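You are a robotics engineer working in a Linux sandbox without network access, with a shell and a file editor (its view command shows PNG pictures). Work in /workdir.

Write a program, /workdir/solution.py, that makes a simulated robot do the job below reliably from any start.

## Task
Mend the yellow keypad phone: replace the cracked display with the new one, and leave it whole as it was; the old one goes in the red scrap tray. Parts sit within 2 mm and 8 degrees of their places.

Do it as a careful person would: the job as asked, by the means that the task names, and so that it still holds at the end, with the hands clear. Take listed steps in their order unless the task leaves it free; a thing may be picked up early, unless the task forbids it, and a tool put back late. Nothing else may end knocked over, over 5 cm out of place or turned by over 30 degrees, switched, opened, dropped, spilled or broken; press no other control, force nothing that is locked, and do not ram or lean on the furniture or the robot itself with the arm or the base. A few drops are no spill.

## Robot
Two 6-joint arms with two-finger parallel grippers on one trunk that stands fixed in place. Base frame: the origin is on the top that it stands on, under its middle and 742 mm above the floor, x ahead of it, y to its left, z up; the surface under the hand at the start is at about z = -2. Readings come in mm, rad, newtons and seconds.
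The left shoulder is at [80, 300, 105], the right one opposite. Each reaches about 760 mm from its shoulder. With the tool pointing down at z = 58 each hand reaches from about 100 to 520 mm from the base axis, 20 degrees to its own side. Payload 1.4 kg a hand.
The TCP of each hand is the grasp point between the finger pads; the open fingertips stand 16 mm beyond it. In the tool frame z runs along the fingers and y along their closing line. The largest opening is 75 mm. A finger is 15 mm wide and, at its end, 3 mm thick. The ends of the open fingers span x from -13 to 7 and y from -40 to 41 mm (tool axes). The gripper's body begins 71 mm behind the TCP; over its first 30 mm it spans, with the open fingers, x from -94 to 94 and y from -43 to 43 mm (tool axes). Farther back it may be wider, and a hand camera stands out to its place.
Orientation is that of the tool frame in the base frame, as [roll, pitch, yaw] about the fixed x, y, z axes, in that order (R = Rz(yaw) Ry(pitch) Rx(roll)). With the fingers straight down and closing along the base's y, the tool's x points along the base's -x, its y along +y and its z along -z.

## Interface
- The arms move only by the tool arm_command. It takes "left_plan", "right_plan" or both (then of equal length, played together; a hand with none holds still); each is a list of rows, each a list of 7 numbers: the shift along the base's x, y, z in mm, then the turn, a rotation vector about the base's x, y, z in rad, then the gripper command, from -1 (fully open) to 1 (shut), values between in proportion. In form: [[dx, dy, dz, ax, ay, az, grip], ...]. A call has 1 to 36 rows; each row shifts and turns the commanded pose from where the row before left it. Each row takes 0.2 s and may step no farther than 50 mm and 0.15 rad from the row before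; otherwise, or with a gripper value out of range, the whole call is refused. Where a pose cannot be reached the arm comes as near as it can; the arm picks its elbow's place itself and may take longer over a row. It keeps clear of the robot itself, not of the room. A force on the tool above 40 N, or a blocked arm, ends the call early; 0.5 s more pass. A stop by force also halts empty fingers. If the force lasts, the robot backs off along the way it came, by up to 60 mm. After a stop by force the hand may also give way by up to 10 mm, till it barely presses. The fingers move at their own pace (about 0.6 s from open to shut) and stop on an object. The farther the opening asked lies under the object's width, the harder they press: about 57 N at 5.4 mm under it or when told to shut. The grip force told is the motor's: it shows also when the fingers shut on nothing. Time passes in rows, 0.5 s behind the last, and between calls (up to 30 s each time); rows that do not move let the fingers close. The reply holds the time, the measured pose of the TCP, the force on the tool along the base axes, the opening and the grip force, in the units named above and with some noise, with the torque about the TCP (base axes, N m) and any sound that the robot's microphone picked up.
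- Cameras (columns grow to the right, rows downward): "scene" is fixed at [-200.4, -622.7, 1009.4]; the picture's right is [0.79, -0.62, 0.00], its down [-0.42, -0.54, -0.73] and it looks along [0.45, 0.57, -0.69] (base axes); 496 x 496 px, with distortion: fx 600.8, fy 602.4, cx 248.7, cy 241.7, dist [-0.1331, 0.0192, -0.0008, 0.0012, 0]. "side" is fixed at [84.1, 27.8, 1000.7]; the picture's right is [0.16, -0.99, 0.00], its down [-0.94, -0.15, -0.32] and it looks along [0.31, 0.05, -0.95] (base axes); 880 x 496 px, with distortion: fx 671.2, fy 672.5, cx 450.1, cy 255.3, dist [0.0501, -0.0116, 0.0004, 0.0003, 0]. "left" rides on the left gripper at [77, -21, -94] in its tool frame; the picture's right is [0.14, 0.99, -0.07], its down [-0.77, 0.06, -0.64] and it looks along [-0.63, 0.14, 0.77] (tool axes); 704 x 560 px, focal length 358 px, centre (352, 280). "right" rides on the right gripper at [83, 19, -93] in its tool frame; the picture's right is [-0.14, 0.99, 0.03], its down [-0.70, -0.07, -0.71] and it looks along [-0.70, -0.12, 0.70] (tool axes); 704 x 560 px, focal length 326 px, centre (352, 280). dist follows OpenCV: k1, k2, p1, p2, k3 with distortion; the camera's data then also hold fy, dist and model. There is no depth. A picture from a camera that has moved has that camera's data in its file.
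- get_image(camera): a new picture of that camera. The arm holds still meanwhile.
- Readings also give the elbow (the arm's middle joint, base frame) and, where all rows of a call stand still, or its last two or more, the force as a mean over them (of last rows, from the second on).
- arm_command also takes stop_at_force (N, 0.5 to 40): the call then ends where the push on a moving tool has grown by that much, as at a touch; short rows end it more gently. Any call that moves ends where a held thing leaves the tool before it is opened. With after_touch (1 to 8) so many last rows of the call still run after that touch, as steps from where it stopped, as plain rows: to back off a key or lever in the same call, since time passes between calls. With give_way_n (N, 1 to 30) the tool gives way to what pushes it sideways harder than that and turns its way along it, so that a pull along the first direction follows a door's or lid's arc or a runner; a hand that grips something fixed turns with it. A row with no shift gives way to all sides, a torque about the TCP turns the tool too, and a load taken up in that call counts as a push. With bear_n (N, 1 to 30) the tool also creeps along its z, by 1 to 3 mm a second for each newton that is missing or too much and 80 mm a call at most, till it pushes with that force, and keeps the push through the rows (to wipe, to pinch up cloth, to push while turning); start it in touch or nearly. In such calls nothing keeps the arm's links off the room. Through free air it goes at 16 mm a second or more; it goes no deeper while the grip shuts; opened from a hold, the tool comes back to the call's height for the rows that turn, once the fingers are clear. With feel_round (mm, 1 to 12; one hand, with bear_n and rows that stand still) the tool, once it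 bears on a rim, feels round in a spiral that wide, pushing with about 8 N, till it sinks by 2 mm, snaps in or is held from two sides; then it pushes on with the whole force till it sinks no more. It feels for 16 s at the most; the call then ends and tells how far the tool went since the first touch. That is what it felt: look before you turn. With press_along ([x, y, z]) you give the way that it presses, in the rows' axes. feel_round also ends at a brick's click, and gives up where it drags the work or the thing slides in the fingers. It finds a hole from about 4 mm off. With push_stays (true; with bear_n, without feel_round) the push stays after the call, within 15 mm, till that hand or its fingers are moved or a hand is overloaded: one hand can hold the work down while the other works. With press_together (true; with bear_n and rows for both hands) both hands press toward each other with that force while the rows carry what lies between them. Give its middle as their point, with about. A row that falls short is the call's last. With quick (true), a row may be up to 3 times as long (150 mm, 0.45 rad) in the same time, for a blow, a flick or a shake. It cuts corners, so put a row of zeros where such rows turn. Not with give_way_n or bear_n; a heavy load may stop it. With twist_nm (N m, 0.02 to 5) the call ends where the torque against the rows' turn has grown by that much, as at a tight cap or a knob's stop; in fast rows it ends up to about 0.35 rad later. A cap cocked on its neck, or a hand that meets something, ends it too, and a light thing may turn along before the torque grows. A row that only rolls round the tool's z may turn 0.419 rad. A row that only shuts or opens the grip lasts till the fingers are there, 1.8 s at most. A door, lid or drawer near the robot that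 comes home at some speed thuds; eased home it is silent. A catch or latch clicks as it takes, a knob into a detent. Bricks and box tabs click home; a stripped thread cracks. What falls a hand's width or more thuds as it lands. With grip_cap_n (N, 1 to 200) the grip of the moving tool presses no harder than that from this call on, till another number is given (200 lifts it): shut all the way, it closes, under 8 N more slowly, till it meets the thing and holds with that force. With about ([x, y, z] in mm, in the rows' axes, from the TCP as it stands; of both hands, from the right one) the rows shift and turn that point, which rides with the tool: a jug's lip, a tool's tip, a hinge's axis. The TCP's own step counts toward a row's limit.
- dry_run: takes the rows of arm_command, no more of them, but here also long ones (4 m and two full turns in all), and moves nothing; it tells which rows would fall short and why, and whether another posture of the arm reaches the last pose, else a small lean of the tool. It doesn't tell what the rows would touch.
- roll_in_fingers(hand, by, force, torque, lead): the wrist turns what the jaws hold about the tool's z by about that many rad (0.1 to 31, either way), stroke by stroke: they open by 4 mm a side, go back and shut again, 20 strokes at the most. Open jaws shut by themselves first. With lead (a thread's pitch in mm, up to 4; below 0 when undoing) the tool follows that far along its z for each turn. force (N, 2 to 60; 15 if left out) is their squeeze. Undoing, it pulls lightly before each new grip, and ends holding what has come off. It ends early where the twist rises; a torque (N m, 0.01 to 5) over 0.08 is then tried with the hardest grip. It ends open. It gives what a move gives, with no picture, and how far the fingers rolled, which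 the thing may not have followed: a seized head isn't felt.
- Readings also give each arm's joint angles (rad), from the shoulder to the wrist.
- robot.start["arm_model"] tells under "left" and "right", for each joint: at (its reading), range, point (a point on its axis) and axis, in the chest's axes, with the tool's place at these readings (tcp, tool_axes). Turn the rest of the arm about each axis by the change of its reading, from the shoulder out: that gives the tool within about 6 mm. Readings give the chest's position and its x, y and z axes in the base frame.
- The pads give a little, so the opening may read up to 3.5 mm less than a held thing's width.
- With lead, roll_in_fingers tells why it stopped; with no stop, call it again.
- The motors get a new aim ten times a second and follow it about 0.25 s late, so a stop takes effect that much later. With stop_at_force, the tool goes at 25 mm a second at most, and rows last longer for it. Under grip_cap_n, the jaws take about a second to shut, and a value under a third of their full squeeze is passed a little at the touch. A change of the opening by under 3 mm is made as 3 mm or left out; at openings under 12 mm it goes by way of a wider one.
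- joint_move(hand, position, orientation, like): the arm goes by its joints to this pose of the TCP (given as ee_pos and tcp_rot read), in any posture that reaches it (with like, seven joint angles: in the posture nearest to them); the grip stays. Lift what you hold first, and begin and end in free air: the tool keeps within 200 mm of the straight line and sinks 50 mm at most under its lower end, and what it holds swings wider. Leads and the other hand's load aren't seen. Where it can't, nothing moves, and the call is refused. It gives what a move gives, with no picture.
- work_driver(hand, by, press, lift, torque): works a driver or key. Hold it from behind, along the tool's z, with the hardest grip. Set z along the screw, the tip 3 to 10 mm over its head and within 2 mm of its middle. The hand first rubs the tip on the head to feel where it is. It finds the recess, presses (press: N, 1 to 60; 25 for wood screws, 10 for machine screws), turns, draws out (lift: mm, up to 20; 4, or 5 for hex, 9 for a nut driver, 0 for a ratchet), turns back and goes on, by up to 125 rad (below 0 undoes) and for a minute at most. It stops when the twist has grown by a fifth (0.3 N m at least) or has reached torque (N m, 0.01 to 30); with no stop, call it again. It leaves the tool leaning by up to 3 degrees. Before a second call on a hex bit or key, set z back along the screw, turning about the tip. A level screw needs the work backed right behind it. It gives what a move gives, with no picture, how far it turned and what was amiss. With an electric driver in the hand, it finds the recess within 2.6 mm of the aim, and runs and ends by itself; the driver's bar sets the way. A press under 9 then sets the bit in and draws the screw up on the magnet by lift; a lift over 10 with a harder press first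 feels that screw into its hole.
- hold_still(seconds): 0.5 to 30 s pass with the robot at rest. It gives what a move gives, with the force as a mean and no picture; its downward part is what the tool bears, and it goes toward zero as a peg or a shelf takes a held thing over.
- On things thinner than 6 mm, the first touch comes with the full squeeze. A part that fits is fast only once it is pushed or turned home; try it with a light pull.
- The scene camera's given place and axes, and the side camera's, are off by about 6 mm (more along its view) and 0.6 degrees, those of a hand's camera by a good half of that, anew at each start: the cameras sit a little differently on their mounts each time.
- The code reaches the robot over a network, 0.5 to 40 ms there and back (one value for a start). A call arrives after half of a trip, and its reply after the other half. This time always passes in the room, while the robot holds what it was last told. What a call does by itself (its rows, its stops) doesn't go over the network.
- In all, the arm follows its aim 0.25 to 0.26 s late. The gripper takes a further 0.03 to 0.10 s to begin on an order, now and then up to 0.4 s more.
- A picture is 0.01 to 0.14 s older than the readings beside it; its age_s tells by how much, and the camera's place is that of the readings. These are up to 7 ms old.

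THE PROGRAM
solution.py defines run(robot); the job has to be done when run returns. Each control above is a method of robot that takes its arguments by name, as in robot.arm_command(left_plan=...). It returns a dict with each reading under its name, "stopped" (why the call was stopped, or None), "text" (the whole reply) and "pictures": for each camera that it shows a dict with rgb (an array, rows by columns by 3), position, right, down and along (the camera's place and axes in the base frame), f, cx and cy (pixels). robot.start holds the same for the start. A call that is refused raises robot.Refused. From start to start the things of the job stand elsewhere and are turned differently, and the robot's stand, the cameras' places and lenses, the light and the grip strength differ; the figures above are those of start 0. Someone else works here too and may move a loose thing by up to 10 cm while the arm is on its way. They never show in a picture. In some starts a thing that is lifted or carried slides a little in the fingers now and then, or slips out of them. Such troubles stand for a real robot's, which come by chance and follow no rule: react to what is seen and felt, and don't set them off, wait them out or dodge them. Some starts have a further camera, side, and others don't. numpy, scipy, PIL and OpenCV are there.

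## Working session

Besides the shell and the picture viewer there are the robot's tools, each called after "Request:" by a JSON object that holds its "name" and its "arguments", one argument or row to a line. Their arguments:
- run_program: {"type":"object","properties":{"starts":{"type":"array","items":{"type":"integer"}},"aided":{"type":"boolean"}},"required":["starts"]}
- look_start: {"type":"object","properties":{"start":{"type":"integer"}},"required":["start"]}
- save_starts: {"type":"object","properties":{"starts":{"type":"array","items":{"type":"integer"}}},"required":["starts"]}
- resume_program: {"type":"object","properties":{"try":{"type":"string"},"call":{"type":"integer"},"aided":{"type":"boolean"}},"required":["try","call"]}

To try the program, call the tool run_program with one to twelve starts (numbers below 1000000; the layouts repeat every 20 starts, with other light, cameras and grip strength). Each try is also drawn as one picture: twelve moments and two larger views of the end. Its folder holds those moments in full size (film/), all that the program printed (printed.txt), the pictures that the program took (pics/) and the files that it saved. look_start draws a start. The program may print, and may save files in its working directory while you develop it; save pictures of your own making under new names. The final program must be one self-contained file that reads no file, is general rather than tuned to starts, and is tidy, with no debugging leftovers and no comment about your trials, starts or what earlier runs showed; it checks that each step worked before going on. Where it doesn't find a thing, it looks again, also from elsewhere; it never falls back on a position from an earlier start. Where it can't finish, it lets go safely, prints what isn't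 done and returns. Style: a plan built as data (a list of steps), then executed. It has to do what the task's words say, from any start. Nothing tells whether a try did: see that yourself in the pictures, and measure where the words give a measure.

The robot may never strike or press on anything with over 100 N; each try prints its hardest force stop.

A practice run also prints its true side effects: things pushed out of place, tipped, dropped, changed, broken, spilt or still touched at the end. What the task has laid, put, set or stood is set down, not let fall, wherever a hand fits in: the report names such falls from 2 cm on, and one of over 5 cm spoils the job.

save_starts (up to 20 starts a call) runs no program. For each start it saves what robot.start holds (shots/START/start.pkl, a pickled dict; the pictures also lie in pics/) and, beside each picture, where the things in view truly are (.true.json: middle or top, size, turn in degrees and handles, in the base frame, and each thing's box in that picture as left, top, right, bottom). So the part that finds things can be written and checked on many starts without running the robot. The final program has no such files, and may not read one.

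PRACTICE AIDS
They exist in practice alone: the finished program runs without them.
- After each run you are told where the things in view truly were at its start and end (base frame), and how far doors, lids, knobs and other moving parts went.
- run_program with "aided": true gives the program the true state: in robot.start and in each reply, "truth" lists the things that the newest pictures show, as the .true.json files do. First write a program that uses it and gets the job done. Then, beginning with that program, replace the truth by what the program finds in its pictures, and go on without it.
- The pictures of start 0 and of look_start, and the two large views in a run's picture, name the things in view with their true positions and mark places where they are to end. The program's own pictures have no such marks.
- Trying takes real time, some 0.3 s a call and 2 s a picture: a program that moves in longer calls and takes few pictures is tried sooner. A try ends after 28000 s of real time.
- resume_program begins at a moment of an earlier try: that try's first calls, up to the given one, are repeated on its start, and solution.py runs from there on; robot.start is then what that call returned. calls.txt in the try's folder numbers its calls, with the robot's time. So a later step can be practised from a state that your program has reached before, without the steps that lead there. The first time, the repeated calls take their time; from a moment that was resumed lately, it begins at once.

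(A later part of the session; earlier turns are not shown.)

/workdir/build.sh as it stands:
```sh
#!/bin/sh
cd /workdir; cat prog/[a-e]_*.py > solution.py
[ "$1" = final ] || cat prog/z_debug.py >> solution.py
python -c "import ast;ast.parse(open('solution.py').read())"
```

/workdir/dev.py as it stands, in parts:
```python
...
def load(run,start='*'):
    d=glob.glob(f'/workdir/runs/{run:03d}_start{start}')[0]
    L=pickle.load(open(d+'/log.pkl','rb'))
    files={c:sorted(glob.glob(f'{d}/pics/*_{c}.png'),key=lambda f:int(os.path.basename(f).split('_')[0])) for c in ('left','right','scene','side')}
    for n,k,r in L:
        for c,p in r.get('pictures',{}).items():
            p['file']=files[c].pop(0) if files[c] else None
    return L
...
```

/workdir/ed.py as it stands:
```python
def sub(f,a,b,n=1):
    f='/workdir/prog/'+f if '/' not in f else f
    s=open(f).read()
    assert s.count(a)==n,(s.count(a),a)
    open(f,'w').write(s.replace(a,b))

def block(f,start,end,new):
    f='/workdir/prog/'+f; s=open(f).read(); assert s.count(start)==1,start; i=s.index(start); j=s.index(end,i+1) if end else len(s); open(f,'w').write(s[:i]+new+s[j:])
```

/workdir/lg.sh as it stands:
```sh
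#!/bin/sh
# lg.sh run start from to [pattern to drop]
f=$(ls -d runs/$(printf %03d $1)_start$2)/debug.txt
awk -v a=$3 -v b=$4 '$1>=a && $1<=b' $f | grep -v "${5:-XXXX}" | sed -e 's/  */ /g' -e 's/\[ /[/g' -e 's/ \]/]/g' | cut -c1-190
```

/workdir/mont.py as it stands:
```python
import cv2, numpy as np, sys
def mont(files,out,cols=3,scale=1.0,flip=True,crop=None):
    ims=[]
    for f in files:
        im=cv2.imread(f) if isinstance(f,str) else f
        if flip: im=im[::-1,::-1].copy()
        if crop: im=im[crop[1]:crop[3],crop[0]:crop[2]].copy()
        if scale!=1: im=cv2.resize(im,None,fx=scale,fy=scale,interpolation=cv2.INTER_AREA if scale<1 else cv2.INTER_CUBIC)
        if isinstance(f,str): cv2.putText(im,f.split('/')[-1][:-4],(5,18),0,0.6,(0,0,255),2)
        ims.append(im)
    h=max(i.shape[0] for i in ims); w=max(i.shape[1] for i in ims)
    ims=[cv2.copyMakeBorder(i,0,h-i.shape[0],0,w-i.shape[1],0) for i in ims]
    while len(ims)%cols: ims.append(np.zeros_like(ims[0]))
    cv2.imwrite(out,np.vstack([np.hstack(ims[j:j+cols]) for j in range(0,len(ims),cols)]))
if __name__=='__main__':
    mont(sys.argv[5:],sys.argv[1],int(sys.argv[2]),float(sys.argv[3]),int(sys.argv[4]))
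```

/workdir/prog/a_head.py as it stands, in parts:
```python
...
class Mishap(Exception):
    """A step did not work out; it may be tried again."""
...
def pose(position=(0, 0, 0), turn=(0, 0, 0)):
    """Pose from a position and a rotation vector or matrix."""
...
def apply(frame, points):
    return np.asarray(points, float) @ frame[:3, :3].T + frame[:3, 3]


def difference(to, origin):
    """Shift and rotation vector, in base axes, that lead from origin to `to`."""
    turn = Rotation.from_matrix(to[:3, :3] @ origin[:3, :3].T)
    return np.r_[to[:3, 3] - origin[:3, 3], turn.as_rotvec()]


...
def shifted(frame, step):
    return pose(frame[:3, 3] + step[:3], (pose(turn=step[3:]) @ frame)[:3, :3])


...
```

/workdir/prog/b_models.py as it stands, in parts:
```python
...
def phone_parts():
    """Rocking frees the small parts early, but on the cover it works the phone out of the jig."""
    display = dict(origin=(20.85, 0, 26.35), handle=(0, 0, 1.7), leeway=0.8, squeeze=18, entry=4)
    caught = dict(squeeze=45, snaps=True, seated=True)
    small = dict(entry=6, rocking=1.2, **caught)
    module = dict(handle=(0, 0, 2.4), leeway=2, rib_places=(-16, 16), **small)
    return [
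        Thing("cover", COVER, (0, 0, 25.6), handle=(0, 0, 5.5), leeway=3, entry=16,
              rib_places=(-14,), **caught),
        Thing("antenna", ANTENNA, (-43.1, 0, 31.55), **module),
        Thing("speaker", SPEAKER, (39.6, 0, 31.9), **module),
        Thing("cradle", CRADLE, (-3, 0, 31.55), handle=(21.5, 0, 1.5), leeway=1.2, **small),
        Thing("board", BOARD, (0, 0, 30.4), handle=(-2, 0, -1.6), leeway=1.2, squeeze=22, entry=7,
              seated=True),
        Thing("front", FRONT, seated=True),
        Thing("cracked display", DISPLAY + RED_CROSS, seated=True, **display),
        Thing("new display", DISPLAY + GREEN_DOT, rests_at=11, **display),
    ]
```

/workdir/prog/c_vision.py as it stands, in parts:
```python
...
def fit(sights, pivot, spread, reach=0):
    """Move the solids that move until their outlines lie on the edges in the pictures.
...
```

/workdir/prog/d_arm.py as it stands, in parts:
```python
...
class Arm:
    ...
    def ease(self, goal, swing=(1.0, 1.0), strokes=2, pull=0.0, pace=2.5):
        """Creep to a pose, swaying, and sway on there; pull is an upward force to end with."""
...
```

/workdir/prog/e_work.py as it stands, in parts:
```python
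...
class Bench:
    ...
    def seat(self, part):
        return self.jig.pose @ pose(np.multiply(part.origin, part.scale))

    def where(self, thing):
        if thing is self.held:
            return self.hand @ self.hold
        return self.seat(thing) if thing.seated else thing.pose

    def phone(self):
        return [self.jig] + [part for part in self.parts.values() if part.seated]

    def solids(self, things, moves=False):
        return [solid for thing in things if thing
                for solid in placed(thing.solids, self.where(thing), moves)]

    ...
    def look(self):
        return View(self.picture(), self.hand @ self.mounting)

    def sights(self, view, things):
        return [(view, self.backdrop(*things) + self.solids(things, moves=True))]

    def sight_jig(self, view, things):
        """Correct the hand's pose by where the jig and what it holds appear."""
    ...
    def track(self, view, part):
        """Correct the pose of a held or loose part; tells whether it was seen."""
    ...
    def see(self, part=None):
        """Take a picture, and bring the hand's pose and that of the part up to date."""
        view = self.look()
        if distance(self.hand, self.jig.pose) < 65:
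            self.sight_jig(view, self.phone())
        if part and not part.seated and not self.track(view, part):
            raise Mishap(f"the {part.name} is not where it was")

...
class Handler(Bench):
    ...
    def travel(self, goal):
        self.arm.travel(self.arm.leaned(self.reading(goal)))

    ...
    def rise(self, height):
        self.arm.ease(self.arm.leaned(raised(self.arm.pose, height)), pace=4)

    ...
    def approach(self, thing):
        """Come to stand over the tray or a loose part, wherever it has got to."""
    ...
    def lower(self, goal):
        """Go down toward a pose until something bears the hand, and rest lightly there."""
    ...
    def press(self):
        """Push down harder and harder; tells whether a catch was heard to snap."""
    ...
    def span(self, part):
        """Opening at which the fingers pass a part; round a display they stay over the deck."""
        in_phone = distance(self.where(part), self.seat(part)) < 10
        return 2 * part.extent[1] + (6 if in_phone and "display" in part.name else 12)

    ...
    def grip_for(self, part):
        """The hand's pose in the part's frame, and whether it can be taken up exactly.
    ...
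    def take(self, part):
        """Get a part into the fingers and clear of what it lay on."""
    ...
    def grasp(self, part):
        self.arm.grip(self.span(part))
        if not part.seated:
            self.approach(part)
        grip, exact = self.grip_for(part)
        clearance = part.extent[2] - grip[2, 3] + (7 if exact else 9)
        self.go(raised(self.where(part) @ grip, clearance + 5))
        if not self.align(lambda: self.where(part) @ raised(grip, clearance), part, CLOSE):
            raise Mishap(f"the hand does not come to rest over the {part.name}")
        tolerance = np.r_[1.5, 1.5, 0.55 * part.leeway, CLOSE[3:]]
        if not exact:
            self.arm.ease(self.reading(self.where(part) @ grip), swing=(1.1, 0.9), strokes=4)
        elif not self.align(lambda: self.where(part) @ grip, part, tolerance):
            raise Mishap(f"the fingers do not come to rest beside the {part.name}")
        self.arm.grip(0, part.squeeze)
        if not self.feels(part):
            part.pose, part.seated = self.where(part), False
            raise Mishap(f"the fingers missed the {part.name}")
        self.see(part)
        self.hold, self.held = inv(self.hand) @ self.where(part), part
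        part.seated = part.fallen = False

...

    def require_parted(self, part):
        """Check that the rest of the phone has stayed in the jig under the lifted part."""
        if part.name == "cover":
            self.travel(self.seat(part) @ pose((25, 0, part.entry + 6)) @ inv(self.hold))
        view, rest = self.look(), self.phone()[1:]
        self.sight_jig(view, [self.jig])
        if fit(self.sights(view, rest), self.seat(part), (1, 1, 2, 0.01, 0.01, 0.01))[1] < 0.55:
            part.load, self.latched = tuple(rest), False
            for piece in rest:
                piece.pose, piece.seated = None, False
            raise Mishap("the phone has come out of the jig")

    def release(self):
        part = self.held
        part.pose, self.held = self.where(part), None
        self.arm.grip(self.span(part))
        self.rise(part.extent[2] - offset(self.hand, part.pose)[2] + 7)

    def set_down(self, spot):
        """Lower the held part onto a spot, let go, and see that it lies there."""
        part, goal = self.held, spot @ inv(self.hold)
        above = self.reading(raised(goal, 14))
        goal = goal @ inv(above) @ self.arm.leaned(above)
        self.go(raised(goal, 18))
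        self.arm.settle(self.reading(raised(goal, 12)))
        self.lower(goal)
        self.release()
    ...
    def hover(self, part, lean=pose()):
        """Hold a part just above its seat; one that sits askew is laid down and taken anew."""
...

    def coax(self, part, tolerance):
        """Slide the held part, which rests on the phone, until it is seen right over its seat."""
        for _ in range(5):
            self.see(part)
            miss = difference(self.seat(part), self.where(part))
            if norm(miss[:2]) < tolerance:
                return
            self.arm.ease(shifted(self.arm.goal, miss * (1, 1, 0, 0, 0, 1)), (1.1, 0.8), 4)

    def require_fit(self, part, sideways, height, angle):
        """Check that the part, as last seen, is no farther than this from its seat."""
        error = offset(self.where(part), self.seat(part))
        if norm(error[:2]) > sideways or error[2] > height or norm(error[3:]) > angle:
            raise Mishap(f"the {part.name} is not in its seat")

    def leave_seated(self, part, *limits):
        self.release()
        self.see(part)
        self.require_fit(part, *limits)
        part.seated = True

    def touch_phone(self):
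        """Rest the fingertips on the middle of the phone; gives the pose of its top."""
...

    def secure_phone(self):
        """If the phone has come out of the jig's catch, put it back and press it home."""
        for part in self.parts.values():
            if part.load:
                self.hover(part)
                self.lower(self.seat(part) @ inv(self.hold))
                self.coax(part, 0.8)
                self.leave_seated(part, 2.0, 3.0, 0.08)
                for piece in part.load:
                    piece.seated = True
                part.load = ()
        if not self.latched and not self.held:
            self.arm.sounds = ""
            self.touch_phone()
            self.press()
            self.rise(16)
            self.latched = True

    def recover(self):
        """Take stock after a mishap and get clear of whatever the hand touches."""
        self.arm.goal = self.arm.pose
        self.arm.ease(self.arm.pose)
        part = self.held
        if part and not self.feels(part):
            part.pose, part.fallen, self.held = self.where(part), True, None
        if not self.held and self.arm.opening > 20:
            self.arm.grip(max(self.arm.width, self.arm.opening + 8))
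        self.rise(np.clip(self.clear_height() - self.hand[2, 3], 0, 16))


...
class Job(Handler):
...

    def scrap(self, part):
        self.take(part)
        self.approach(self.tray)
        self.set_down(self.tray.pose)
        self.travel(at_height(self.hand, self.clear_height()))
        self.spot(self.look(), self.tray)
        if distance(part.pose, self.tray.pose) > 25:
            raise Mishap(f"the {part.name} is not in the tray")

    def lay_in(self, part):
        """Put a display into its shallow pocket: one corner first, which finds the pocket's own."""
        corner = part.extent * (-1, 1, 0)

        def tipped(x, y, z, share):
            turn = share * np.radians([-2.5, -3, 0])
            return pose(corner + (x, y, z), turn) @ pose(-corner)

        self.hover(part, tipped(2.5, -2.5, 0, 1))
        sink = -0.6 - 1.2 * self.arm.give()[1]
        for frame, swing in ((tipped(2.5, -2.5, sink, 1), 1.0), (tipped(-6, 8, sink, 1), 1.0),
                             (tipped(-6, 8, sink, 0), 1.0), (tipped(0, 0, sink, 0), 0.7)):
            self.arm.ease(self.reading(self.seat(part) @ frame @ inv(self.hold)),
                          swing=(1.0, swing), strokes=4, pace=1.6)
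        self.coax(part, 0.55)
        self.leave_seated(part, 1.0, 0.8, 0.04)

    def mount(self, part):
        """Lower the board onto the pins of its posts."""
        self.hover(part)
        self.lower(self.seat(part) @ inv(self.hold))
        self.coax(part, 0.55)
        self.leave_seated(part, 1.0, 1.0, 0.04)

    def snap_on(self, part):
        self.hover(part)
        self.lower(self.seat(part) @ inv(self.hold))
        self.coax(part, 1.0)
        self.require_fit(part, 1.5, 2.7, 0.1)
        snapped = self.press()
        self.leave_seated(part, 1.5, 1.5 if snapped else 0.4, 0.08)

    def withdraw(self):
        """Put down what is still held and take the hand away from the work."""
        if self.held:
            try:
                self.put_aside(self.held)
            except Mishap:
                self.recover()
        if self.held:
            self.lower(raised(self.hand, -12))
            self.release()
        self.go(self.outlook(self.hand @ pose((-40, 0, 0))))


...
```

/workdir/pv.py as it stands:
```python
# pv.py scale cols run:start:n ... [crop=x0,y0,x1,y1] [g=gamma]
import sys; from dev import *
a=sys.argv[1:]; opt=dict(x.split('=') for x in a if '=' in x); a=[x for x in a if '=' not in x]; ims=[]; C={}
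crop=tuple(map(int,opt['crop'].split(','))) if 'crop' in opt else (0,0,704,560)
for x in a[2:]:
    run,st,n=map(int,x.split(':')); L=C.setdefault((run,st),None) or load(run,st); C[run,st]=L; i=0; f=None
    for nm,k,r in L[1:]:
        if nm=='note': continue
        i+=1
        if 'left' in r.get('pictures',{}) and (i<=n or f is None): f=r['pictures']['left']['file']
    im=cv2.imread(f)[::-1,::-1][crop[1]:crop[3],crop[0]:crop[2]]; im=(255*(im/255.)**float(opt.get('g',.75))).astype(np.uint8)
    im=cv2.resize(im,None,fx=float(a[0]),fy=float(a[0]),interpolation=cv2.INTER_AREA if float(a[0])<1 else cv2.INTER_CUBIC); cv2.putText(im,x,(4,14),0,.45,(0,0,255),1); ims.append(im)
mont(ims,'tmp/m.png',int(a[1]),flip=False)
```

```bash
cd /workdir; ./lg.sh 36 6 308 322 | cut -c1-170; ./lg.sh 36 1 724 770 'settle\|travel\|grip' | cut -c1-170; python pv.py 0.75 3 36:6:718 36:6:734 36:1:727 crop=130,160,630,560; python - <<'E'
from dev import *
for st,a,b in ((6,728,734),(1,721,727),(1,1128,1134)):
    L=load(36,st); i=0
    for n,k,r in L[1:]:
        if n=='note': continue
        i+=1
        if a<=i<=b and n=='arm_command': print(i,r['left_ee_pos'],r['left_contact_force'],r['left_opening'],r.get('heard'))
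        if i==b and 'truth' in r: print({t['name']:t['centre'] for t in r['truth'] if any(w in t['name'] for w in ('module','cradle','keypad','long','battery'))})
E
```

```text
308 509 parted [0.99, 0.93]
309 509 see [0.96, 1.0] hold [0.97 0.26 2.8 0.19 -0.51 0.21] seat [0.86 -1.17 21.5 0.09 0.59 -0.22]
310 510 travel [175. 145. 50.] 5 [1.54 -0.29 1.48 -0.18 -0.17 0.01]
311 510 see [0.95, 0.99] hold [1.09 0.3 2.57 0.23 -0.01 0.22] seat [0.96 -0.84 13.48 -0.34 -0.67 -0.09]
313 518 settle [0.05 -0.54 -0.2 0.04 0.12 -0.02] sag [-6.29 3.68 -8.31 -1.07 -0.8 -3.19]
314 518 see [0.94, 1.0] hold [1.13 0.32 2.54 0.25 -0.2 0.26] seat [0.41 -0.17 6.4 0.07 0.38 -0.02]
316 526 lowered [0.56 -0.87 4.58 0.06 -0.26 0.03]
317 526 see [0.93, 1.0] hold [1.11 0.31 2.55 0.28 -0.19 0.28] seat [0.83 -0.81 4.07 0.04 -0.25 0.04]
319 529 see [0.92, 1.0] hold [1.12 0.3 2.53 0.31 -0.18 0.3] seat [-0.04 -0.69 5.2 -0.37 -0.5 -0.18]
319 529 misfit antenna held [-0.04 -0.69 5.2 -0.37 -0.5 -0.18]
319 529 !! MISHAP the antenna is not in its seat 
319 529 recover
321 534 == snap_on antenna
321 534 hover antenna
322 534 parted [0.99, 0.9]
725 1150 HEARD pop, pop, pop None [1.5, 0.2, -3.3]
725 1150 unsnap antenna 12 [0.2, -1.1, -9.4] [-0.02, 0.09, -0.01] pop, pop, pop
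726 1152 HEARD snap None [1.2, -0.3, -1.3]
727 1152 parted [0.99, 0.74]
728 1152 see [0.85, 1.0] hold [0.62 0.12 2.22 -0.15 0.23 0.55] seat [-0.92 -0.41 9.97 0.74 -0.63 -0.47]
728 1152 == snap_on antenna
728 1152 hover antenna
729 1152 parted [0.99, 0.73]
730 1152 see [0.86, 1.0] hold [0.7 0.16 2.1 -0.17 0.21 0.66] seat [-1.01 -0.45 10.08 0.76 -0.62 -0.58]
732 1154 see [0.87, 0.99] hold [0.72 0.17 2.12 -0.16 -0.09 0.71] seat [1.39 0.29 11.41 -0. -0.09 0.22]
734 1158 see [0.85, 0.99] hold [0.77 0.17 2.02 -0.11 -0.03 0.71] seat [-0.63 -0.32 6.83 -0.06 -0.05 -0.03]
736 1166 lowered [-0.55 -0.51 1.13 -0.06 0.06 -0.02]
737 1166 see [0.87, 1.0] hold [0.69 0.16 2.08 -0.03 0.28 0.7] seat [-0.62 -0.63 1.22 -0.19 -0.27 -0.08]
737 1166 misfit antenna held [-0.62 -0.63 1.22 -0.19 -0.27 -0.08]
737 1166 press
741 1173 HEARD snap None [-2.1, 1.3, 16.3]
742 1175 release
745 1179 see [0.9, 1.0] hand-part [2.31 0.12 11.62 -0.46 -0.5 0.43] seat [-0.65 -0.47 0.08 0. 0. -0.23]
745 1179 misfit antenna free [-0.65 -0.47 0.08 0. 0. -0.23]
750 1188 see [0.91] hand [-0.43 -0.6 48.58 -0.61 0.53 -0.13] bias [-0.9 0.37 3.82 1.3 -1.31 1.32]
752 1197 lowered [-0.48 -0.38 0.77 -0.1 -0.06 -0.25]
752 1197 press
756 1205 HEARD snap None [-3.0, 2.0, 16.7]
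758 1210 grasp antenna
763 1219 see [0.98] hand-part [-0.54 0.26 12.28 0.15 -0.07 -0.01]
766 1228 see [0.97] hand-part [-0.74 0.07 1.87 0.08 -0.02 -0.07]
768 1229 see [0.97] hand-part [-0.72 -0.08 1.85 0.14 -0. -0.03]
768 1229 lift antenna
728 [174.0, 145.9, 54.1] [1.3, -0.1, -4.9] 42.7 None
729 [173.8, 145.5, 54.2] [0.5, 0.3, -5.3] 42.7 None
730 [174.4, 145.7, 54.3] [0.7, -1.1, -6.3] 42.7 None
731 [174.0, 145.4, 54.4] [1.6, 0.3, -6.7] 42.7 None
732 [174.7, 142.6, 62.4] [1.2, -0.3, 0.3] 42.7 pop, pop, pop
733 [173.7, 146.1, 62.6] [-0.9, 0.9, 0.1] 42.7 None
{'long circuit board': [228.0, 170.0, 32.0], 'blue phone battery': [225.0, 170.0, 37.0], 'keypad phone front': [228.0, 170.0, 25.0], 'speaker module': [269.0, 180.0, 34.0], 'antenna module': [184.0, 159.0, 41.0], 'battery cradle': [225.0, 170.0, 35.0]}
721 [271.1, 119.1, 48.3] [0.9, -0.5, -6.2] 38.2 None
722 [271.6, 119.6, 48.4] [1.6, -1.0, -5.9] 38.2 None
723 [271.3, 119.2, 48.5] [1.3, -1.1, -6.4] 38.2 None
724 [271.5, 119.7, 48.5] [0.2, -1.1, -9.4] 38.2 None
725 [271.4, 119.3, 51.9] [1.5, 0.2, -3.3] 38.2 pop, pop, pop
726 [271.8, 118.8, 57.9] [1.2, -0.3, -1.3] 38.2 snap
{'long circuit board': [313.0, 113.0, 27.0], 'blue phone battery': [311.0, 114.0, 33.0], 'keypad phone front': [313.0, 113.0, 25.0], 'speaker module': [351.0, 109.0, 32.0], 'antenna module': [272.0, 117.0, 41.0], 'battery cradle': [310.0, 113.0, 31.0]}
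1129 [330.8, 113.3, 47.6] [-0.1, 0.7, -5.0] 37.7 None
1130 [330.8, 113.2, 47.6] [0.2, 0.6, -2.5] 37.7 None
1131 [331.2, 113.3, 47.8] [3.0, -2.0, -1.1] 37.7 None
1132 [329.0, 110.1, 55.0] [1.5, -1.3, -1.0] 31.4 None
1133 [331.7, 112.6, 56.9] [0.5, -0.4, -1.1] 31.4 None
1134 [332.1, 113.1, 56.4] [0.1, -0.3, -0.3] 31.4 None
{'long circuit board': [313.0, 113.0, 27.0], 'blue phone battery': [312.0, 113.0, 39.0], 'keypad phone front': [313.0, 113.0, 25.0], 'battery cradle': [311.0, 113.0, 30.0]}
```

View /workdir/tmp/m.png

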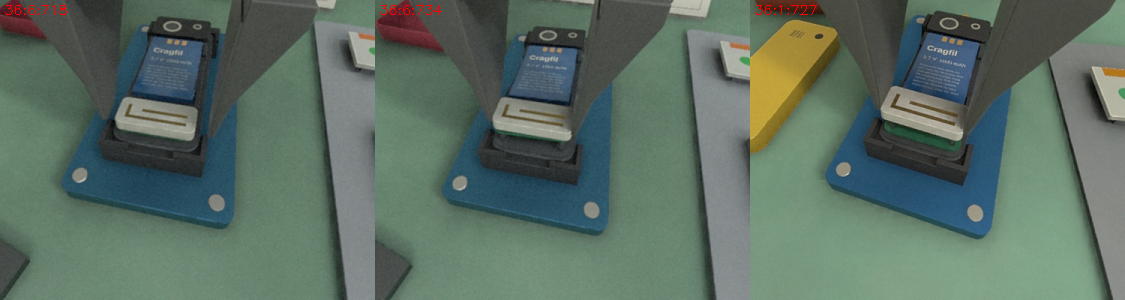

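```bash
cd /workdir && for s in 6 1; do grep -B1 "lift antenna" runs/036_start$s/debug.txt | grep see | sed 's/  */ /g' | cut -c1-90; done; ./lg.sh 36 6 732 760 'settle\|travel\|grip\|MISH\|recov\|hover' | cut -c1-170;  grep -B1 "lift antenna" runs/026_start1/debug.txt | head -1; python - <<'E'
from dev import *
L=load(36,6); i=0
for n,k,r in L[1:]:
    if n=='note': continue
    i+=1
    if i in (718,734,737,319): print(i,{t['name'][:9]:(t['centre'],t['size'],t['tilt'],t.get('foot_top_z')) for t in r['truth'] if any(w in t['name'] for w in ('module','cradle','long'))})
E
python pv.py 3 2 36:6:718 36:6:734 crop=250,230,430,340 g=0.6
```

```text
278 479 see [0.98] hand-part [ 0.48 -0.04 3.32 0.25 0.11 0.1 ]
354 596 see [0.97] hand-part [ 0.86 -0.04 3.14 -0.15 -0.12 0.17]
409 666 see [0.97] hand-part [ 1.24 -0.06 3.23 0.03 -0.14 0.07]
487 788 see [0.98] hand-part [ 1.33 -0.06 2.87 0.08 0.06 0.01]
542 859 see [0.97] hand-part [-0.78 -0.07 2.33 0.08 0.35 0.21]
585 933 see [0.97] hand-part [-0.44 -0.06 2.83 -0.17 0.19 0.09]
627 1002 see [0.97] hand-part [ 0.15 -0.01 3.16 0.09 -0.09 -0.16]
674 1081 see [0.97] hand-part [-0.52 -0.04 3.41 -0.14 -0.23 -0.01]
719 1159 see [0.98] hand-part [-0.97 -0.04 3. 0.31 0.03 -0.14]
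220 358 see [0.98] hand-part [-0. 0.12 3.13 -0.18 -0.07 0.03]
276 431 see [0.98] hand-part [ 1.06 0.14 2.66 0.05 -0.02 -0.02]
348 554 see [0.95] hand-part [ 0.92 0.44 2.81 -0.07 -0.08 0.23]
418 663 see [0.97] hand-part [ 0.7 -0.12 3.07 -0.38 -0.11 0.21]
491 774 see [0.97] hand-part [-0.57 -0.11 2.29 0.19 0.08 0.11]
547 848 see [0.98] hand-part [ 1.05 -0.07 2.64 -0.18 0.05 0.31]
604 923 see [0.97] hand-part [ 0.52 -0.06 2. -0.05 -0.02 0.18]
648 991 see [0.97] hand-part [ 0.02 -0.07 2.57 0.01 0.15 0.07]
713 1131 see [0.97] hand-part [-0.08 -0.09 2.45 0.14 0.01 0.07]
768 1229 see [0.97] hand-part [-0.72 -0.08 1.85 0.14 -0. -0.03]
811 1297 see [0.97] hand-part [-0.16 -0.07 2. 0.21 0.16 -0.03]
856 1368 see [0.97] hand-part [-0.12 -0.1 2.37 0.04 -0.03 0.09]
900 1436 see [0.97] hand-part [-0.04 -0.07 3. -0.2 0.17 0.19]
732 1179 HEARD pop, pop, pop None [1.2, -0.3, 0.3]
732 1179 unsnap antenna 13 [1.6, 0.3, -6.7] [-0.21, 0.0, 0.04] pop, pop, pop
737 1186 LOST antenna [0.99, 0.54, 0.54]
740 1190 LOST antenna [0.99, 0.5, 0.5]
743 1194 LOST antenna [0.99, 0.52, 0.52]
746 1198 LOST antenna [0.98, 0.52, 0.52]
749 1202 LOST antenna [0.98, 0.52, 0.47]
752 1206 LOST antenna [0.98, 0.52, 0.52]
 79  153     see [0.98] hand-part [ 0.03  0.15  2.31  0.02  0.09 -0.16]
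319 {'long circ': ([228.0, 170.0, 28.0], [44.0, 109.0, 1.0], 0, [27.0, 28.0]), 'speaker m': ([269.0, 180.0, 32.0], [44.0, 24.0, 7.0], 0, [29.0, 35.0]), 'antenna m': ([184.0, 159.0, 36.0], [44.0, 18.0, 7.0], 1, [33.0, 40.0]), 'battery c': ([225.0, 169.0, 31.0], [44.0, 65.0, 4.0], 0, [29.0, 33.0])}
718 {'long circ': ([228.0, 170.0, 28.0], [44.0, 109.0, 1.0], 0, [27.0, 28.0]), 'speaker m': ([269.0, 180.0, 32.0], [44.0, 24.0, 7.0], 0, [28.0, 35.0]), 'antenna m': ([183.0, 159.0, 32.0], [44.0, 18.0, 7.0], 0, [28.0, 35.0]), 'battery c': ([225.0, 169.0, 31.0], [44.0, 65.0, 4.0], 0, [28.0, 33.0])}
734 {'long circ': ([228.0, 170.0, 32.0], [44.0, 109.0, 1.0], 5, [26.0, 38.0]), 'speaker m': ([269.0, 180.0, 34.0], [44.0, 24.0, 7.0], 3, [29.0, 38.0]), 'antenna m': ([184.0, 159.0, 41.0], [44.0, 18.0, 7.0], 0, [37.0, 44.0]), 'battery c': ([225.0, 170.0, 35.0], [44.0, 65.0, 4.0], 5, [30.0, 40.0])}
737 {'long circ': ([228.0, 170.0, 28.0], [44.0, 109.0, 1.0], 0, [27.0, 28.0]), 'speaker m': ([269.0, 180.0, 33.0], [44.0, 24.0, 7.0], 0, [30.0, 36.0]), 'antenna m': ([183.0, 160.0, 48.0], [44.0, 18.0, 7.0], 1, [45.0, 52.0]), 'battery c': ([225.0, 169.0, 32.0], [44.0, 65.0, 4.0], 0, [30.0, 34.0])}
```

View /workdir/tmp/m.png

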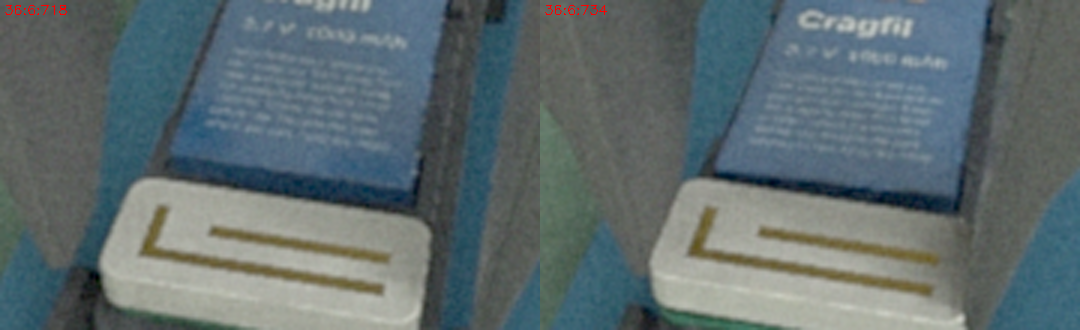

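```bash
cd /workdir && python - <<'E'
from ed import *
w='e_work.py'; m='b_models.py'
sub(m,'''    small = dict(entry=6, rocking=1.2, **caught)
    module = dict(handle=(0, 0, 2.4), leeway=2, rib_places=(-16, 16), **small)
''','''    module = dict(handle=(0, 0, 2.4), leeway=2, rocking=1, entry=6, rib_places=(-16, 16), **caught)
''')
sub(m,'''handle=(21.5, 0, 1.5), leeway=1.2, **small),''','''handle=(21.5, 0, 1.4), leeway=1.2, rocking=0.7,
              entry=6, **caught),''')
block(w,'    def require_parted(self, part):','    def release(self):','''    def require_parted(self, part):
        """Check that the rest of the phone has stayed in the jig under the lifted part."""
        if part.name == "cover":
            self.travel(self.seat(part) @ pose((25, 0, part.entry + 6)) @ inv(self.hold))
        rest, spread = self.phone()[1:], (1, 1, 2, 0.01, 0.02, 0.01)
        for _ in range(4):
            view = self.look()
            self.sight_jig(view, [self.jig])
            self.track(view, part)
            stayed = fit(self.sights(view, rest), self.seat(part), spread)[1]
            if stayed > 0.6:
                return
            self.attach(part, rest)
            if fit(self.sights(view, [part]), self.where(part), spread)[1] > max(0.7, stayed + 0.5):
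                self.latched = False
                raise Mishap("the phone has come out of the jig")
            self.attach(part, [])
            self.rise(3)

    def attach(self, part, load):
        """Note which parts hang on this one; those that no longer do are in their seats."""
        for piece in (*part.load, *load):
            piece.pose, piece.seated = None, piece not in load
        part.load = tuple(load)

''')
block(w,'    def secure_phone(self):','    def recover(self):','''    def secure_phone(self):
        """If the phone has come out of the jig's catch, put it back and press it home."""
        for part in self.parts.values():
            if part.load:
                self.put_in(part, 0.6)
                self.leave_seated(part, 2.0, 3.0, 0.08)
                self.attach(part, [])
        if not self.latched and not self.held:
            self.touch_phone()
            self.arm.sounds = ""
            if self.press():
                self.arm.sounds = ""
                self.press()
            self.rise(16)
            self.latched = True

''')
block(w,'    def coax(self, part, tolerance):','    def require_fit(','''    def coax(self, part, tolerance, aside=pose()):
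        """Slide the held part, which rests on the phone, until it is seen right over its seat."""
        for _ in range(5):
            self.see(part)
            miss = difference(self.seat(part) @ aside, self.where(part))
            if norm(miss[:2]) < tolerance:
                return
            self.arm.ease(shifted(self.arm.goal, miss * (1, 1, 0, 0, 0, 1)), (1.1, 0.8), 4)

    def put_in(self, part, tolerance, aside=pose()):
        self.hover(part, aside)
        self.lower(self.seat(part) @ aside @ inv(self.hold))
        self.coax(part, tolerance, aside)

''')
block(w,'    def mount(self, part):','    def withdraw(self):','''    def mount(self, part):
        """Lower the board onto the pins of its posts."""
        self.put_in(part, 0.55)
        self.leave_seated(part, 1.0, 1.0, 0.04)

    def snap_on(self, part):
        """Press a part into its catch; those at the ends keep a little away from the cradle."""
        self.put_in(part, 0.9, aside=pose((0.012 * part.origin[0], 0, 0)))
        self.require_fit(part, 1.6, 2.7, 0.1)
        snapped = self.press()
        self.leave_seated(part, 1.5, 1.5 if snapped else 0.4, 0.08)

''')
block(w,'    def scrap(self, part):','    def lay_in(self, part):','''    def in_tray(self, part):
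        """Whether a loose part lies with all its corners within the tray's rim."""
        if part.seated or part is self.held:
            return False
        corners = apply(inv(self.tray.pose) @ part.pose, part.solids[0].corners)
        return np.abs(corners[:, :2]).max() < 49 and corners[:, 2].max() < 14

    def scrap(self, part):
        if part.fallen or (part is not self.held and not part.seated):
            self.approach(part)
        if not self.in_tray(part):
            self.take(part)
            self.approach(self.tray)
            self.set_down(self.tray.pose)
        self.approach(self.tray)
        self.see(part)
        if not self.in_tray(part):
            raise Mishap(f"the {part.name} is not in the tray")

''')
sub(w,"        if part.fallen or (part is not self.held and not part.seated):","        if not (part.seated or part is self.held):")
sub(w,'''        self.arm.grip(self.span(part))
        if not part.seated:
            self.approach(part)
        grip, exact = self.grip_for(part)
''','''        self.arm.grip(self.span(part))
        if not part.seated:
            self.approach(part)
        grip, exact = self.grip_for(part)
        if abs(self.arm.width - self.span(part)) > 3:
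            self.arm.grip(self.span(part))
''')
E
./build.sh
```

```text
(no output)
```

Request:
{"name": "run_program", "arguments": {
  "starts": [3,5,12,13]
}}

```text
start 3: the program ran to its end; ended at 718 s after 357 calls; force stops 0; side effects: none; picture: runs/037_start3/film.png
truly, at the start (base frame, mm): new display middle [428.0, -78.0, 13.0], turned -105.0 degrees; yellow phone cover middle [383.0, 86.0, 34.0], turned -96.0 degrees; red scrap tray top [488.0, 190.0, 4.0], turned 78.0 degrees; large shield middle [403.0, -291.0, 12.0], turned -96.0 degrees; small shield middle [408.0, -238.0, 12.0], turned -96.0 degrees; front camera middle [459.0, -293.0, 13.0], turned -96.0 degrees; sim reader middle [342.0, -283.0, 13.0], turned -96.0 degrees; phone earpiece middle [454.0, -342.0, 13.0], turned -96.0 degrees; small main board middle [395.0, -366.0, 12.0], turned -96.0 degrees; blue parts mat middle [349.0, -307.0, 5.0], turned -96.0 degrees; headphone jack middle [464.0, -246.0, 13.0], turned -96.0 degrees; memory card reader middle [347.0, -234.0, 13.0], turned -96.0 degrees; rear camera middle [450.0, -390.0, 13.0], turned -96.0 degrees; vibration motor middle [290.0, -278.0, 13.0], turned -96.0 degrees; small phone frame middle [282.0, -357.0, 13.0], turned -96.0 degrees; red scrap tray middle [488.0, 190.0, 11.0], turned 78.0 degrees
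truly, at the end (base frame, mm): new display middle [277.0, 109.0, 8.0], turned -94.0 degrees; key mat middle [359.0, 89.0, 28.0], turned -96.0 degrees; long circuit board middle [258.0, -28.0, 11.0], turned -105.0 degrees; blue phone battery middle [212.0, 83.0, 4.0], turned -96.0 degrees; keypad phone front middle [383.0, 86.0, 29.0], turned -96.0 degrees; speaker module middle [273.0, 147.0, 3.0], turned -94.0 degrees; antenna module middle [271.0, 87.0, 3.0], turned -95.0 degrees; battery cradle middle [212.0, 83.0, 2.0], turned -96.0 degrees; yellow phone cover middle [361.0, 198.0, 7.0], turned -96.0 degrees; cracked display middle [491.0, 190.0, 6.0], turned -105.0 degrees; red scrap tray top [488.0, 190.0, 4.0], turned 78.0 degrees; large shield middle [403.0, -291.0, 12.0], turned -96.0 degrees; small shield middle [408.0, -238.0, 12.0], turned -96.0 degrees; front camera middle [459.0, -293.0, 13.0], turned -96.0 degrees; sim reader middle [342.0, -283.0, 13.0], turned -96.0 degrees; phone earpiece middle [454.0, -342.0, 13.0], turned -96.0 degrees
lay_in new display: the arm stopped (stopped in row 9 (left hand): the held thing left the tool; the commanded pose is now the measured one)
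lay_in new display: the fingers missed the new display
lay_in new display: the fingers missed the new display
lay_in new display: the fingers missed the new display
lay_in new display: the fingers missed the new display
lay_in new display: the fingers missed the new display
lay_in new display: the fingers missed the new display
Not done: lay_in new display, mount board, snap_on cradle, snap_on speaker, snap_on antenna, snap_on cover

start 5: the program ran to its end; ended at 979 s after 499 calls; force stops 0; side effects: none; picture: runs/037_start5/film.png
truly, at the start (base frame, mm): new display middle [426.0, 53.0, 8.0], turned -95.0 degrees; keypad phone front middle [356.0, 169.0, 22.0], turned -95.0 degrees; yellow phone cover middle [356.0, 169.0, 26.0], turned -95.0 degrees; red scrap tray top [461.0, 331.0, -2.0], turned -92.0 degrees; rear camera middle [429.0, -297.0, 9.0], turned -95.0 degrees; small main board middle [375.0, -276.0, 7.0], turned -95.0 degrees; phone earpiece middle [433.0, -255.0, 8.0], turned -95.0 degrees; red scrap tray middle [461.0, 331.0, 5.0], turned -92.0 degrees; large shield middle [381.0, -211.0, 8.0], turned -95.0 degrees; front camera middle [436.0, -212.0, 8.0], turned -95.0 degrees; blue parts mat middle [328.0, -225.0, 0.0], turned -95.0 degrees; sim reader middle [321.0, -204.0, 8.0], turned -95.0 degrees; headphone jack middle [440.0, -171.0, 8.0], turned -95.0 degrees; small shield middle [384.0, -165.0, 8.0], turned -95.0 degrees; small phone frame middle [264.0, -269.0, 8.0], turned -95.0 degrees; memory card reader middle [324.0, -162.0, 8.0], turned -95.0 degrees
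truly, at the end (base frame, mm): new display middle [375.0, 167.0, 21.0], turned -95.0 degrees; keypad phone front middle [356.0, 169.0, 22.0], turned -95.0 degrees; yellow phone cover middle [356.0, 169.0, 26.0], turned -95.0 degrees; cracked display middle [463.0, 328.0, 0.0], turned -95.0 degrees; red scrap tray top [461.0, 331.0, -2.0], turned -92.0 degrees; rear camera middle [429.0, -297.0, 9.0], turned -95.0 degrees; small main board middle [375.0, -276.0, 7.0], turned -95.0 degrees; phone earpiece middle [433.0, -255.0, 8.0], turned -95.0 degrees; large shield middle [381.0, -211.0, 8.0], turned -95.0 degrees; front camera middle [436.0, -212.0, 8.0], turned -95.0 degrees; blue parts mat middle [328.0, -225.0, 0.0], turned -95.0 degrees; sim reader middle [321.0, -204.0, 8.0], turned -95.0 degrees; headphone jack middle [440.0, -171.0, 8.0], turned -95.0 degrees; small shield middle [384.0, -165.0, 8.0], turned -95.0 degrees; small phone frame middle [264.0, -269.0, 8.0], turned -95.0 degrees; grey parts mat middle [333.0, 30.0, 0.0], turned -95.0 degrees
snap_on cradle: the cradle is not in its seat
The phone is mended and the cracked display lies in the tray.

start 12: the program ran to its end; ended at 1474 s after 743 calls; force stops 0; side effects: none; picture: runs/037_start12/film.png
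truly, at the start (base frame, mm): new display middle [448.0, -46.0, 3.0], turned -90.0 degrees; keypad phone front middle [381.0, 110.0, 19.0], turned -95.0 degrees; yellow phone cover middle [381.0, 110.0, 23.0], turned -95.0 degrees; red scrap tray top [489.0, 235.0, -5.0], turned -100.0 degrees; large shield middle [413.0, -268.0, 3.0], turned -95.0 degrees; small main board middle [408.0, -340.0, 3.0], turned -95.0 degrees; sim reader middle [345.0, -260.0, 3.0], turned -95.0 degrees; blue parts mat middle [354.0, -284.0, -4.0], turned -95.0 degrees; phone earpiece middle [473.0, -316.0, 3.0], turned -95.0 degrees; small shield middle [418.0, -217.0, 3.0], turned -95.0 degrees; front camera middle [477.0, -269.0, 3.0], turned -95.0 degrees; memory card reader middle [349.0, -213.0, 3.0], turned -95.0 degrees; rear camera middle [469.0, -363.0, 4.0], turned -95.0 degrees; headphone jack middle [481.0, -224.0, 4.0], turned -95.0 degrees; red scrap tray middle [489.0, 235.0, 1.0], turned -100.0 degrees; vibration motor middle [287.0, -256.0, 3.0], turned -95.0 degrees
truly, at the end (base frame, mm): new display middle [401.0, 108.0, 18.0], turned -95.0 degrees; long circuit board middle [381.0, 110.0, 21.0], turned -95.0 degrees; blue phone battery middle [378.0, 110.0, 25.0], turned -95.0 degrees; keypad phone front middle [381.0, 110.0, 19.0], turned -95.0 degrees; speaker module middle [419.0, 107.0, 25.0], turned -95.0 degrees; antenna module middle [273.0, 120.0, -6.0], turned -95.0 degrees; battery cradle middle [378.0, 110.0, 23.0], turned -95.0 degrees; yellow phone cover middle [358.0, 210.0, -2.0], turned -95.0 degrees; cracked display middle [492.0, 237.0, -3.0], turned -104.0 degrees; red scrap tray top [489.0, 235.0, -5.0], turned -100.0 degrees; large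 shield middle [413.0, -268.0, 3.0], turned -95.0 degrees; small main board middle [408.0, -340.0, 3.0], turned -95.0 degrees; sim reader middle [345.0, -260.0, 3.0], turned -95.0 degrees; blue parts mat middle [354.0, -284.0, -4.0], turned -95.0 degrees; phone earpiece middle [473.0, -316.0, 3.0], turned -95.0 degrees; small shield middle [418.0, -217.0, 3.0], turned -95.0 degrees
park cradle: the cradle slipped
snap_on speaker: the speaker is not in its seat
snap_on speaker: the speaker is not in its seat
snap_on speaker: the speaker is not in its seat
snap_on speaker: the arm stopped (stopped in row 3 (left hand): the held thing left the tool; the commanded pose is now the measured one)
snap_on speaker: the speaker is not in its seat
snap_on speaker: the arm stopped (stopped in row 5 (left hand): the held thing left the tool; the commanded pose is now the measured one)
snap_on speaker: the arm stopped (stopped in row 5 (left hand): the held thing left the tool; the commanded pose is now the measured one)
Not done: snap_on speaker, snap_on antenna, snap_on cover

start 13: the program ran to its end; ended at 786 s after 391 calls; force stops 0; side effects: none; picture: runs/037_start13/film.png
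truly, at the start (base frame, mm): new display middle [342.0, 76.0, 10.0], turned -81.0 degrees; keypad phone front middle [310.0, 199.0, 25.0], turned -85.0 degrees; yellow phone cover middle [310.0, 199.0, 30.0], turned -85.0 degrees; red scrap tray top [371.0, 334.0, 2.0], turned -87.0 degrees; small main board middle [411.0, -241.0, 11.0], turned -85.0 degrees; red scrap tray middle [371.0, 334.0, 9.0], turned -87.0 degrees; rear camera middle [473.0, -255.0, 12.0], turned -85.0 degrees; phone earpiece middle [469.0, -207.0, 11.0], turned -85.0 degrees; small phone frame middle [289.0, -254.0, 11.0], turned -85.0 degrees; blue parts mat middle [350.0, -194.0, 4.0], turned -85.0 degrees; large shield middle [404.0, -169.0, 11.0], turned -85.0 degrees; sim reader middle [338.0, -172.0, 11.0], turned -85.0 degrees; front camera middle [465.0, -159.0, 12.0], turned -85.0 degrees; vibration motor middle [282.0, -177.0, 11.0], turned -85.0 degrees; leaflet middle [575.0, 193.0, 124.0], turned -81.0 degrees; small shield middle [400.0, -117.0, 11.0], turned -85.0 degrees
truly, at the end (base frame, mm): new display middle [329.0, 200.0, 25.0], turned -85.0 degrees; key mat middle [287.0, 197.0, 25.0], turned -84.0 degrees; long circuit board middle [280.0, 129.0, 1.0], turned -82.0 degrees; blue phone battery middle [270.0, 378.0, 2.0], turned -85.0 degrees; keypad phone front middle [310.0, 199.0, 25.0], turned -85.0 degrees; speaker module middle [180.0, 141.0, 1.0], turned -85.0 degrees; antenna module middle [217.0, 152.0, 1.0], turned -85.0 degrees; battery cradle middle [270.0, 378.0, 0.0], turned -85.0 degrees; yellow phone cover middle [250.0, 298.0, 5.0], turned -85.0 degrees; cracked display middle [375.0, 334.0, 4.0], turned -85.0 degrees; red scrap tray top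 [371.0, 335.0, 2.0], turned -87.0 degrees; small main board middle [411.0, -241.0, 11.0], turned -85.0 degrees; rear camera middle [473.0, -255.0, 12.0], turned -85.0 degrees; grey parts mat middle [246.0, 29.0, 3.0], turned -81.0 degrees; phone earpiece middle [469.0, -207.0, 11.0], turned -85.0 degrees; small phone frame middle [289.0, -254.0, 11.0], turned -85.0 degrees
mount board: the arm stopped (stopped in row 8 (left hand): the held thing left the tool; the commanded pose is now the measured one)
mount board: the fingers missed the board
mount board: the fingers missed the board
mount board: the fingers missed the board
mount board: the fingers missed the board
mount board: the fingers missed the board
mount board: the fingers missed the board
Not done: mount board, snap_on cradle, snap_on speaker, snap_on antenna, snap_on cover
```

```bash
cd /workdir && grep -n "MISHAP" runs/037_start3/debug.txt | head -2 | cut -c1-60; ./lg.sh 37 3 255 305 'settle\|grip' | cut -c1-150; echo; ./lg.sh 37 13 290 335 'settle' | cut -c1-150; python pv.py 0.9 2 37:3:300 37:13:330 crop=100,160,660,560
```

```text
262:293  563 !! MISHAP the arm stopped (stopped in row 9 (le
277:305  594 !! MISHAP the fingers missed the new display 
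256 481 travel [387. -72. 52.] 13 [-1.21 -3.74 0.61 -0.46 -0.19 -0.28]
258 483 travel [425. -83. 52.] 22 [-1.05 0.99 -1.51 0.49 0.01 0.06]
259 484 travel [425. -83. 33.] 22 [-0.85 0.8 -0.91 0.49 0.01 0.12]
261 489 see [0.99] hand-part [-0.92 1.59 14.03 -0.02 -20.63 -0.06]
264 495 see [0.92, 0.92] hand-part [-1.48 -0.06 -3.97 0.03 -20.51 -0.38]
264 495 lift new display
266 498 see [1.0] hold [-1.36 -0.03 -4.06 0.27 -20.53 -0.34]
266 498 place table [-170. 40.]
267 505 travel [424. -82. 43.] 22 [-0.42 0.67 -0.22 -0.09 0.08 -0.04]
268 511 travel [199. 139. 43.] 22 [0.61 -1.85 2.12 -0.04 -0.36 -0.]
269 511 set_down
270 512 travel [214. 138. 43.] 22 [-1.28 -0.66 -0.85 0.2 0.59 0.09]
271 514 travel [214. 138. 16.] 22 [-2.67 0.01 0.03 0.09 0.54 0.05]
275 531 lowered [1.64 0.65 7.47 0.34 0.04 -0.61]
275 531 release
278 536 see [1.0] hand-part [-1.71 2.6 18.63 1.98 -21.02 -0.23]
278 536 grasp new display
279 536 approach new display
280 539 travel [215. 140. 52.] 1 [-1.03 -0.31 -0.82 -0.15 0.13 0.36]
282 541 travel [214. 142. 17.] 1 [-2.51 0.11 -0.58 0.21 0.46 0.34]
284 545 see [0.98] hand-part [-0.84 0.02 10.2 -0.05 0.06 -0.02]
287 553 see [0.99] hand-part [-0.49 0.28 1.84 -0.05 0.06 0.01]
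289 555 see [0.98] hand-part [-0.46 0.01 1.83 0.07 0.07 0.13]
289 555 lift new display
291 558 see [0.98] hold [-0.29 0.04 1.6 -0.11 -0.17 0.09]
292 560 travel [213. 140. 45.] 1 [-0.87 -0.73 1.02 -0.12 -0.1 -0.29]
293 563 HEARD None stopped in row 9 (left hand): the held thing left the tool; the commanded pose is now the measured one [-0.2, 0.4, -0.1]
293 563 !! MISHAP the arm stopped (stopped in row 9 (left hand): the held thing left the tool; the commanded pose is now the measured one) 
293 563 recover
295 568 == lay_in new display
295 568 hover new display
295 568 grasp new display
296 569 approach new display
297 570 travel [311. 98. 52.] 1 [0.13 0.35 -1.02 0.34 -0.01 -0.58]
298 570 LOST new display [0.23, 0.23, 0.26, 0.29]
298 570 spot new display 1.0 [0.23, 0.23, 0.26, 0.29, 0.4, 1.0, 0.35, 0.49, 0.14, 0.18, 0.2, 0.16, 0.16, 0.13, 0.1, 0.05, 0.4, 0.98, 0.18, 0.56, 0.22,
299 579 travel [275. 117. 52.] 1 [0.72 0.22 0.57 0.11 -0.23 -0.66]
301 581 travel [275. 116. 23.] 18 [0.26 0.92 2.19 -0.21 -0.16 -0.41]
303 585 see [0.48, 1.0] hand-part [0.13 0.39 12.25 -0.31 -0.74 -1.06]
305 594 !! MISHAP the fingers missed the new display 
305 594 recover

293 577 see [0.97, 1.0] hold [0.84 0. 1.54 0.39 0.18 -0.19] seat [0.58 -0.35 -0.13 -0.3 0.13 -0.1]
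295 580 see [0.98, 0.99] hold [0.61 -0.02 1.72 0.43 -0.13 -0.15] seat [0.64 0.25 -0.78 -0.25 0.03 -0.06]
297 583 see [0.98, 0.99] hold [0.65 -0.01 1.71 0.47 -0.06 -0.14] seat [0.66 -0.08 -0.78 -0.3 -0.01 -0.11]
299 586 see [0.97, 0.99] hold [0.61 -0.02 1.74 0.46 -0.12 -0.11] seat [0.63 0.28 -0.8 -0.36 0.1 0.07]
301 588 see [0.98, 0.96] hold [0.49 -0.03 1.84 0.47 -0.24 -0.09] seat [0.72 0.09 -0.92 -0.32 0.07 0.06]
302 591 release
303 592 grip 37.9 38.0
305 595 see [0.97, 0.96] hand-part [0.05 0.77 11.04 0.05 -0.49 -0.07] seat [0.74 -0.09 -1.17 0. 0. 0.05]
305 595 misfit new display free [0.74 -0.09 -1.17 0. 0. 0.05]
305 595 == mount board
305 595 hover board
305 595 grasp board
306 596 grip 50.3 50.2
306 596 approach board
307 597 travel [328. 196. 48.] 3 [1.61 0.58 2.52 -0.42 -0.75 0.04]
308 601 travel [220. 51. 48.] 3 [-3.12 -0.78 0.48 -0.29 0.2 -0.14]
310 603 travel [219. 52. 28.] 3 [-3.74 -0.07 0.89 -0.2 0.32 -0.2]
312 607 see [0.94] hand-part [-2.08 0.64 9.67 -0.25 -0.06 0.17]
315 615 see [0.91, 0.91] hand-part [-2.26 -0.09 -1.42 0.09 -0.05 -0.08]
316 617 grip 0 37.6
317 617 see [0.88, 0.88] hand-part [-2.33 0.09 -1.37 0.09 -0.05 -0.13]
317 617 lift board
319 621 see [0.96] hold [-2.29 0.1 -1.39 0.44 -0.04 -0.12]
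320 623 travel [219. 51. 39.] 3 [2.04 -1.47 -0.03 -0.26 -0.16 -0.17]
321 626 HEARD None stopped in row 8 (left hand): the held thing left the tool; the commanded pose is now the measured one [-0.4, 0.4, 0.3]
321 626 !! MISHAP the arm stopped (stopped in row 8 (left hand): the held thing left the tool; the commanded pose is now the measured one) 
321 626 recover
323 630 == mount board
323 630 hover board
323 630 grasp board
324 632 grip 50.3 50.2
324 632 approach board
325 633 travel [293. 143. 48.] 3 [1.13 -0.8 -2.57 0.23 -0.28 -0.16]
326 633 LOST board [0.12, 0.14, 0.26, 0.33]
326 633 spot board 0.68 [0.12, 0.14, 0.26, 0.33, 0.59, 0.68, 0.41, 0.44, 0.06, 0.08, 0.07, 0.1, 0.12, 0.12, 0.16, 0.16, 0.57, 0.68, 0.41, 0.43, 0.11, 
327 639 travel [294. 142. 48.] 3 [0.14 -1. -2.37 0.02 -0.11 0.29]
328 641 travel [275. 121. 48.] 3 [-1.08 -1.49 -3.75 0.38 0.07 -0.19]
330 643 travel [273. 119. 23.] 8 [-0.67 0.28 -5.31 0.28 0.19 -0.21]
333 651 see [0.64, 0.75, 0.64, 0.75] hand-part [-2.54 -0.32 9.27 -0.12 0.56 0.24]
335 659 grip 0 0.0
335 659 !! MISHAP the fingers missed the board 
335 659 recover
```

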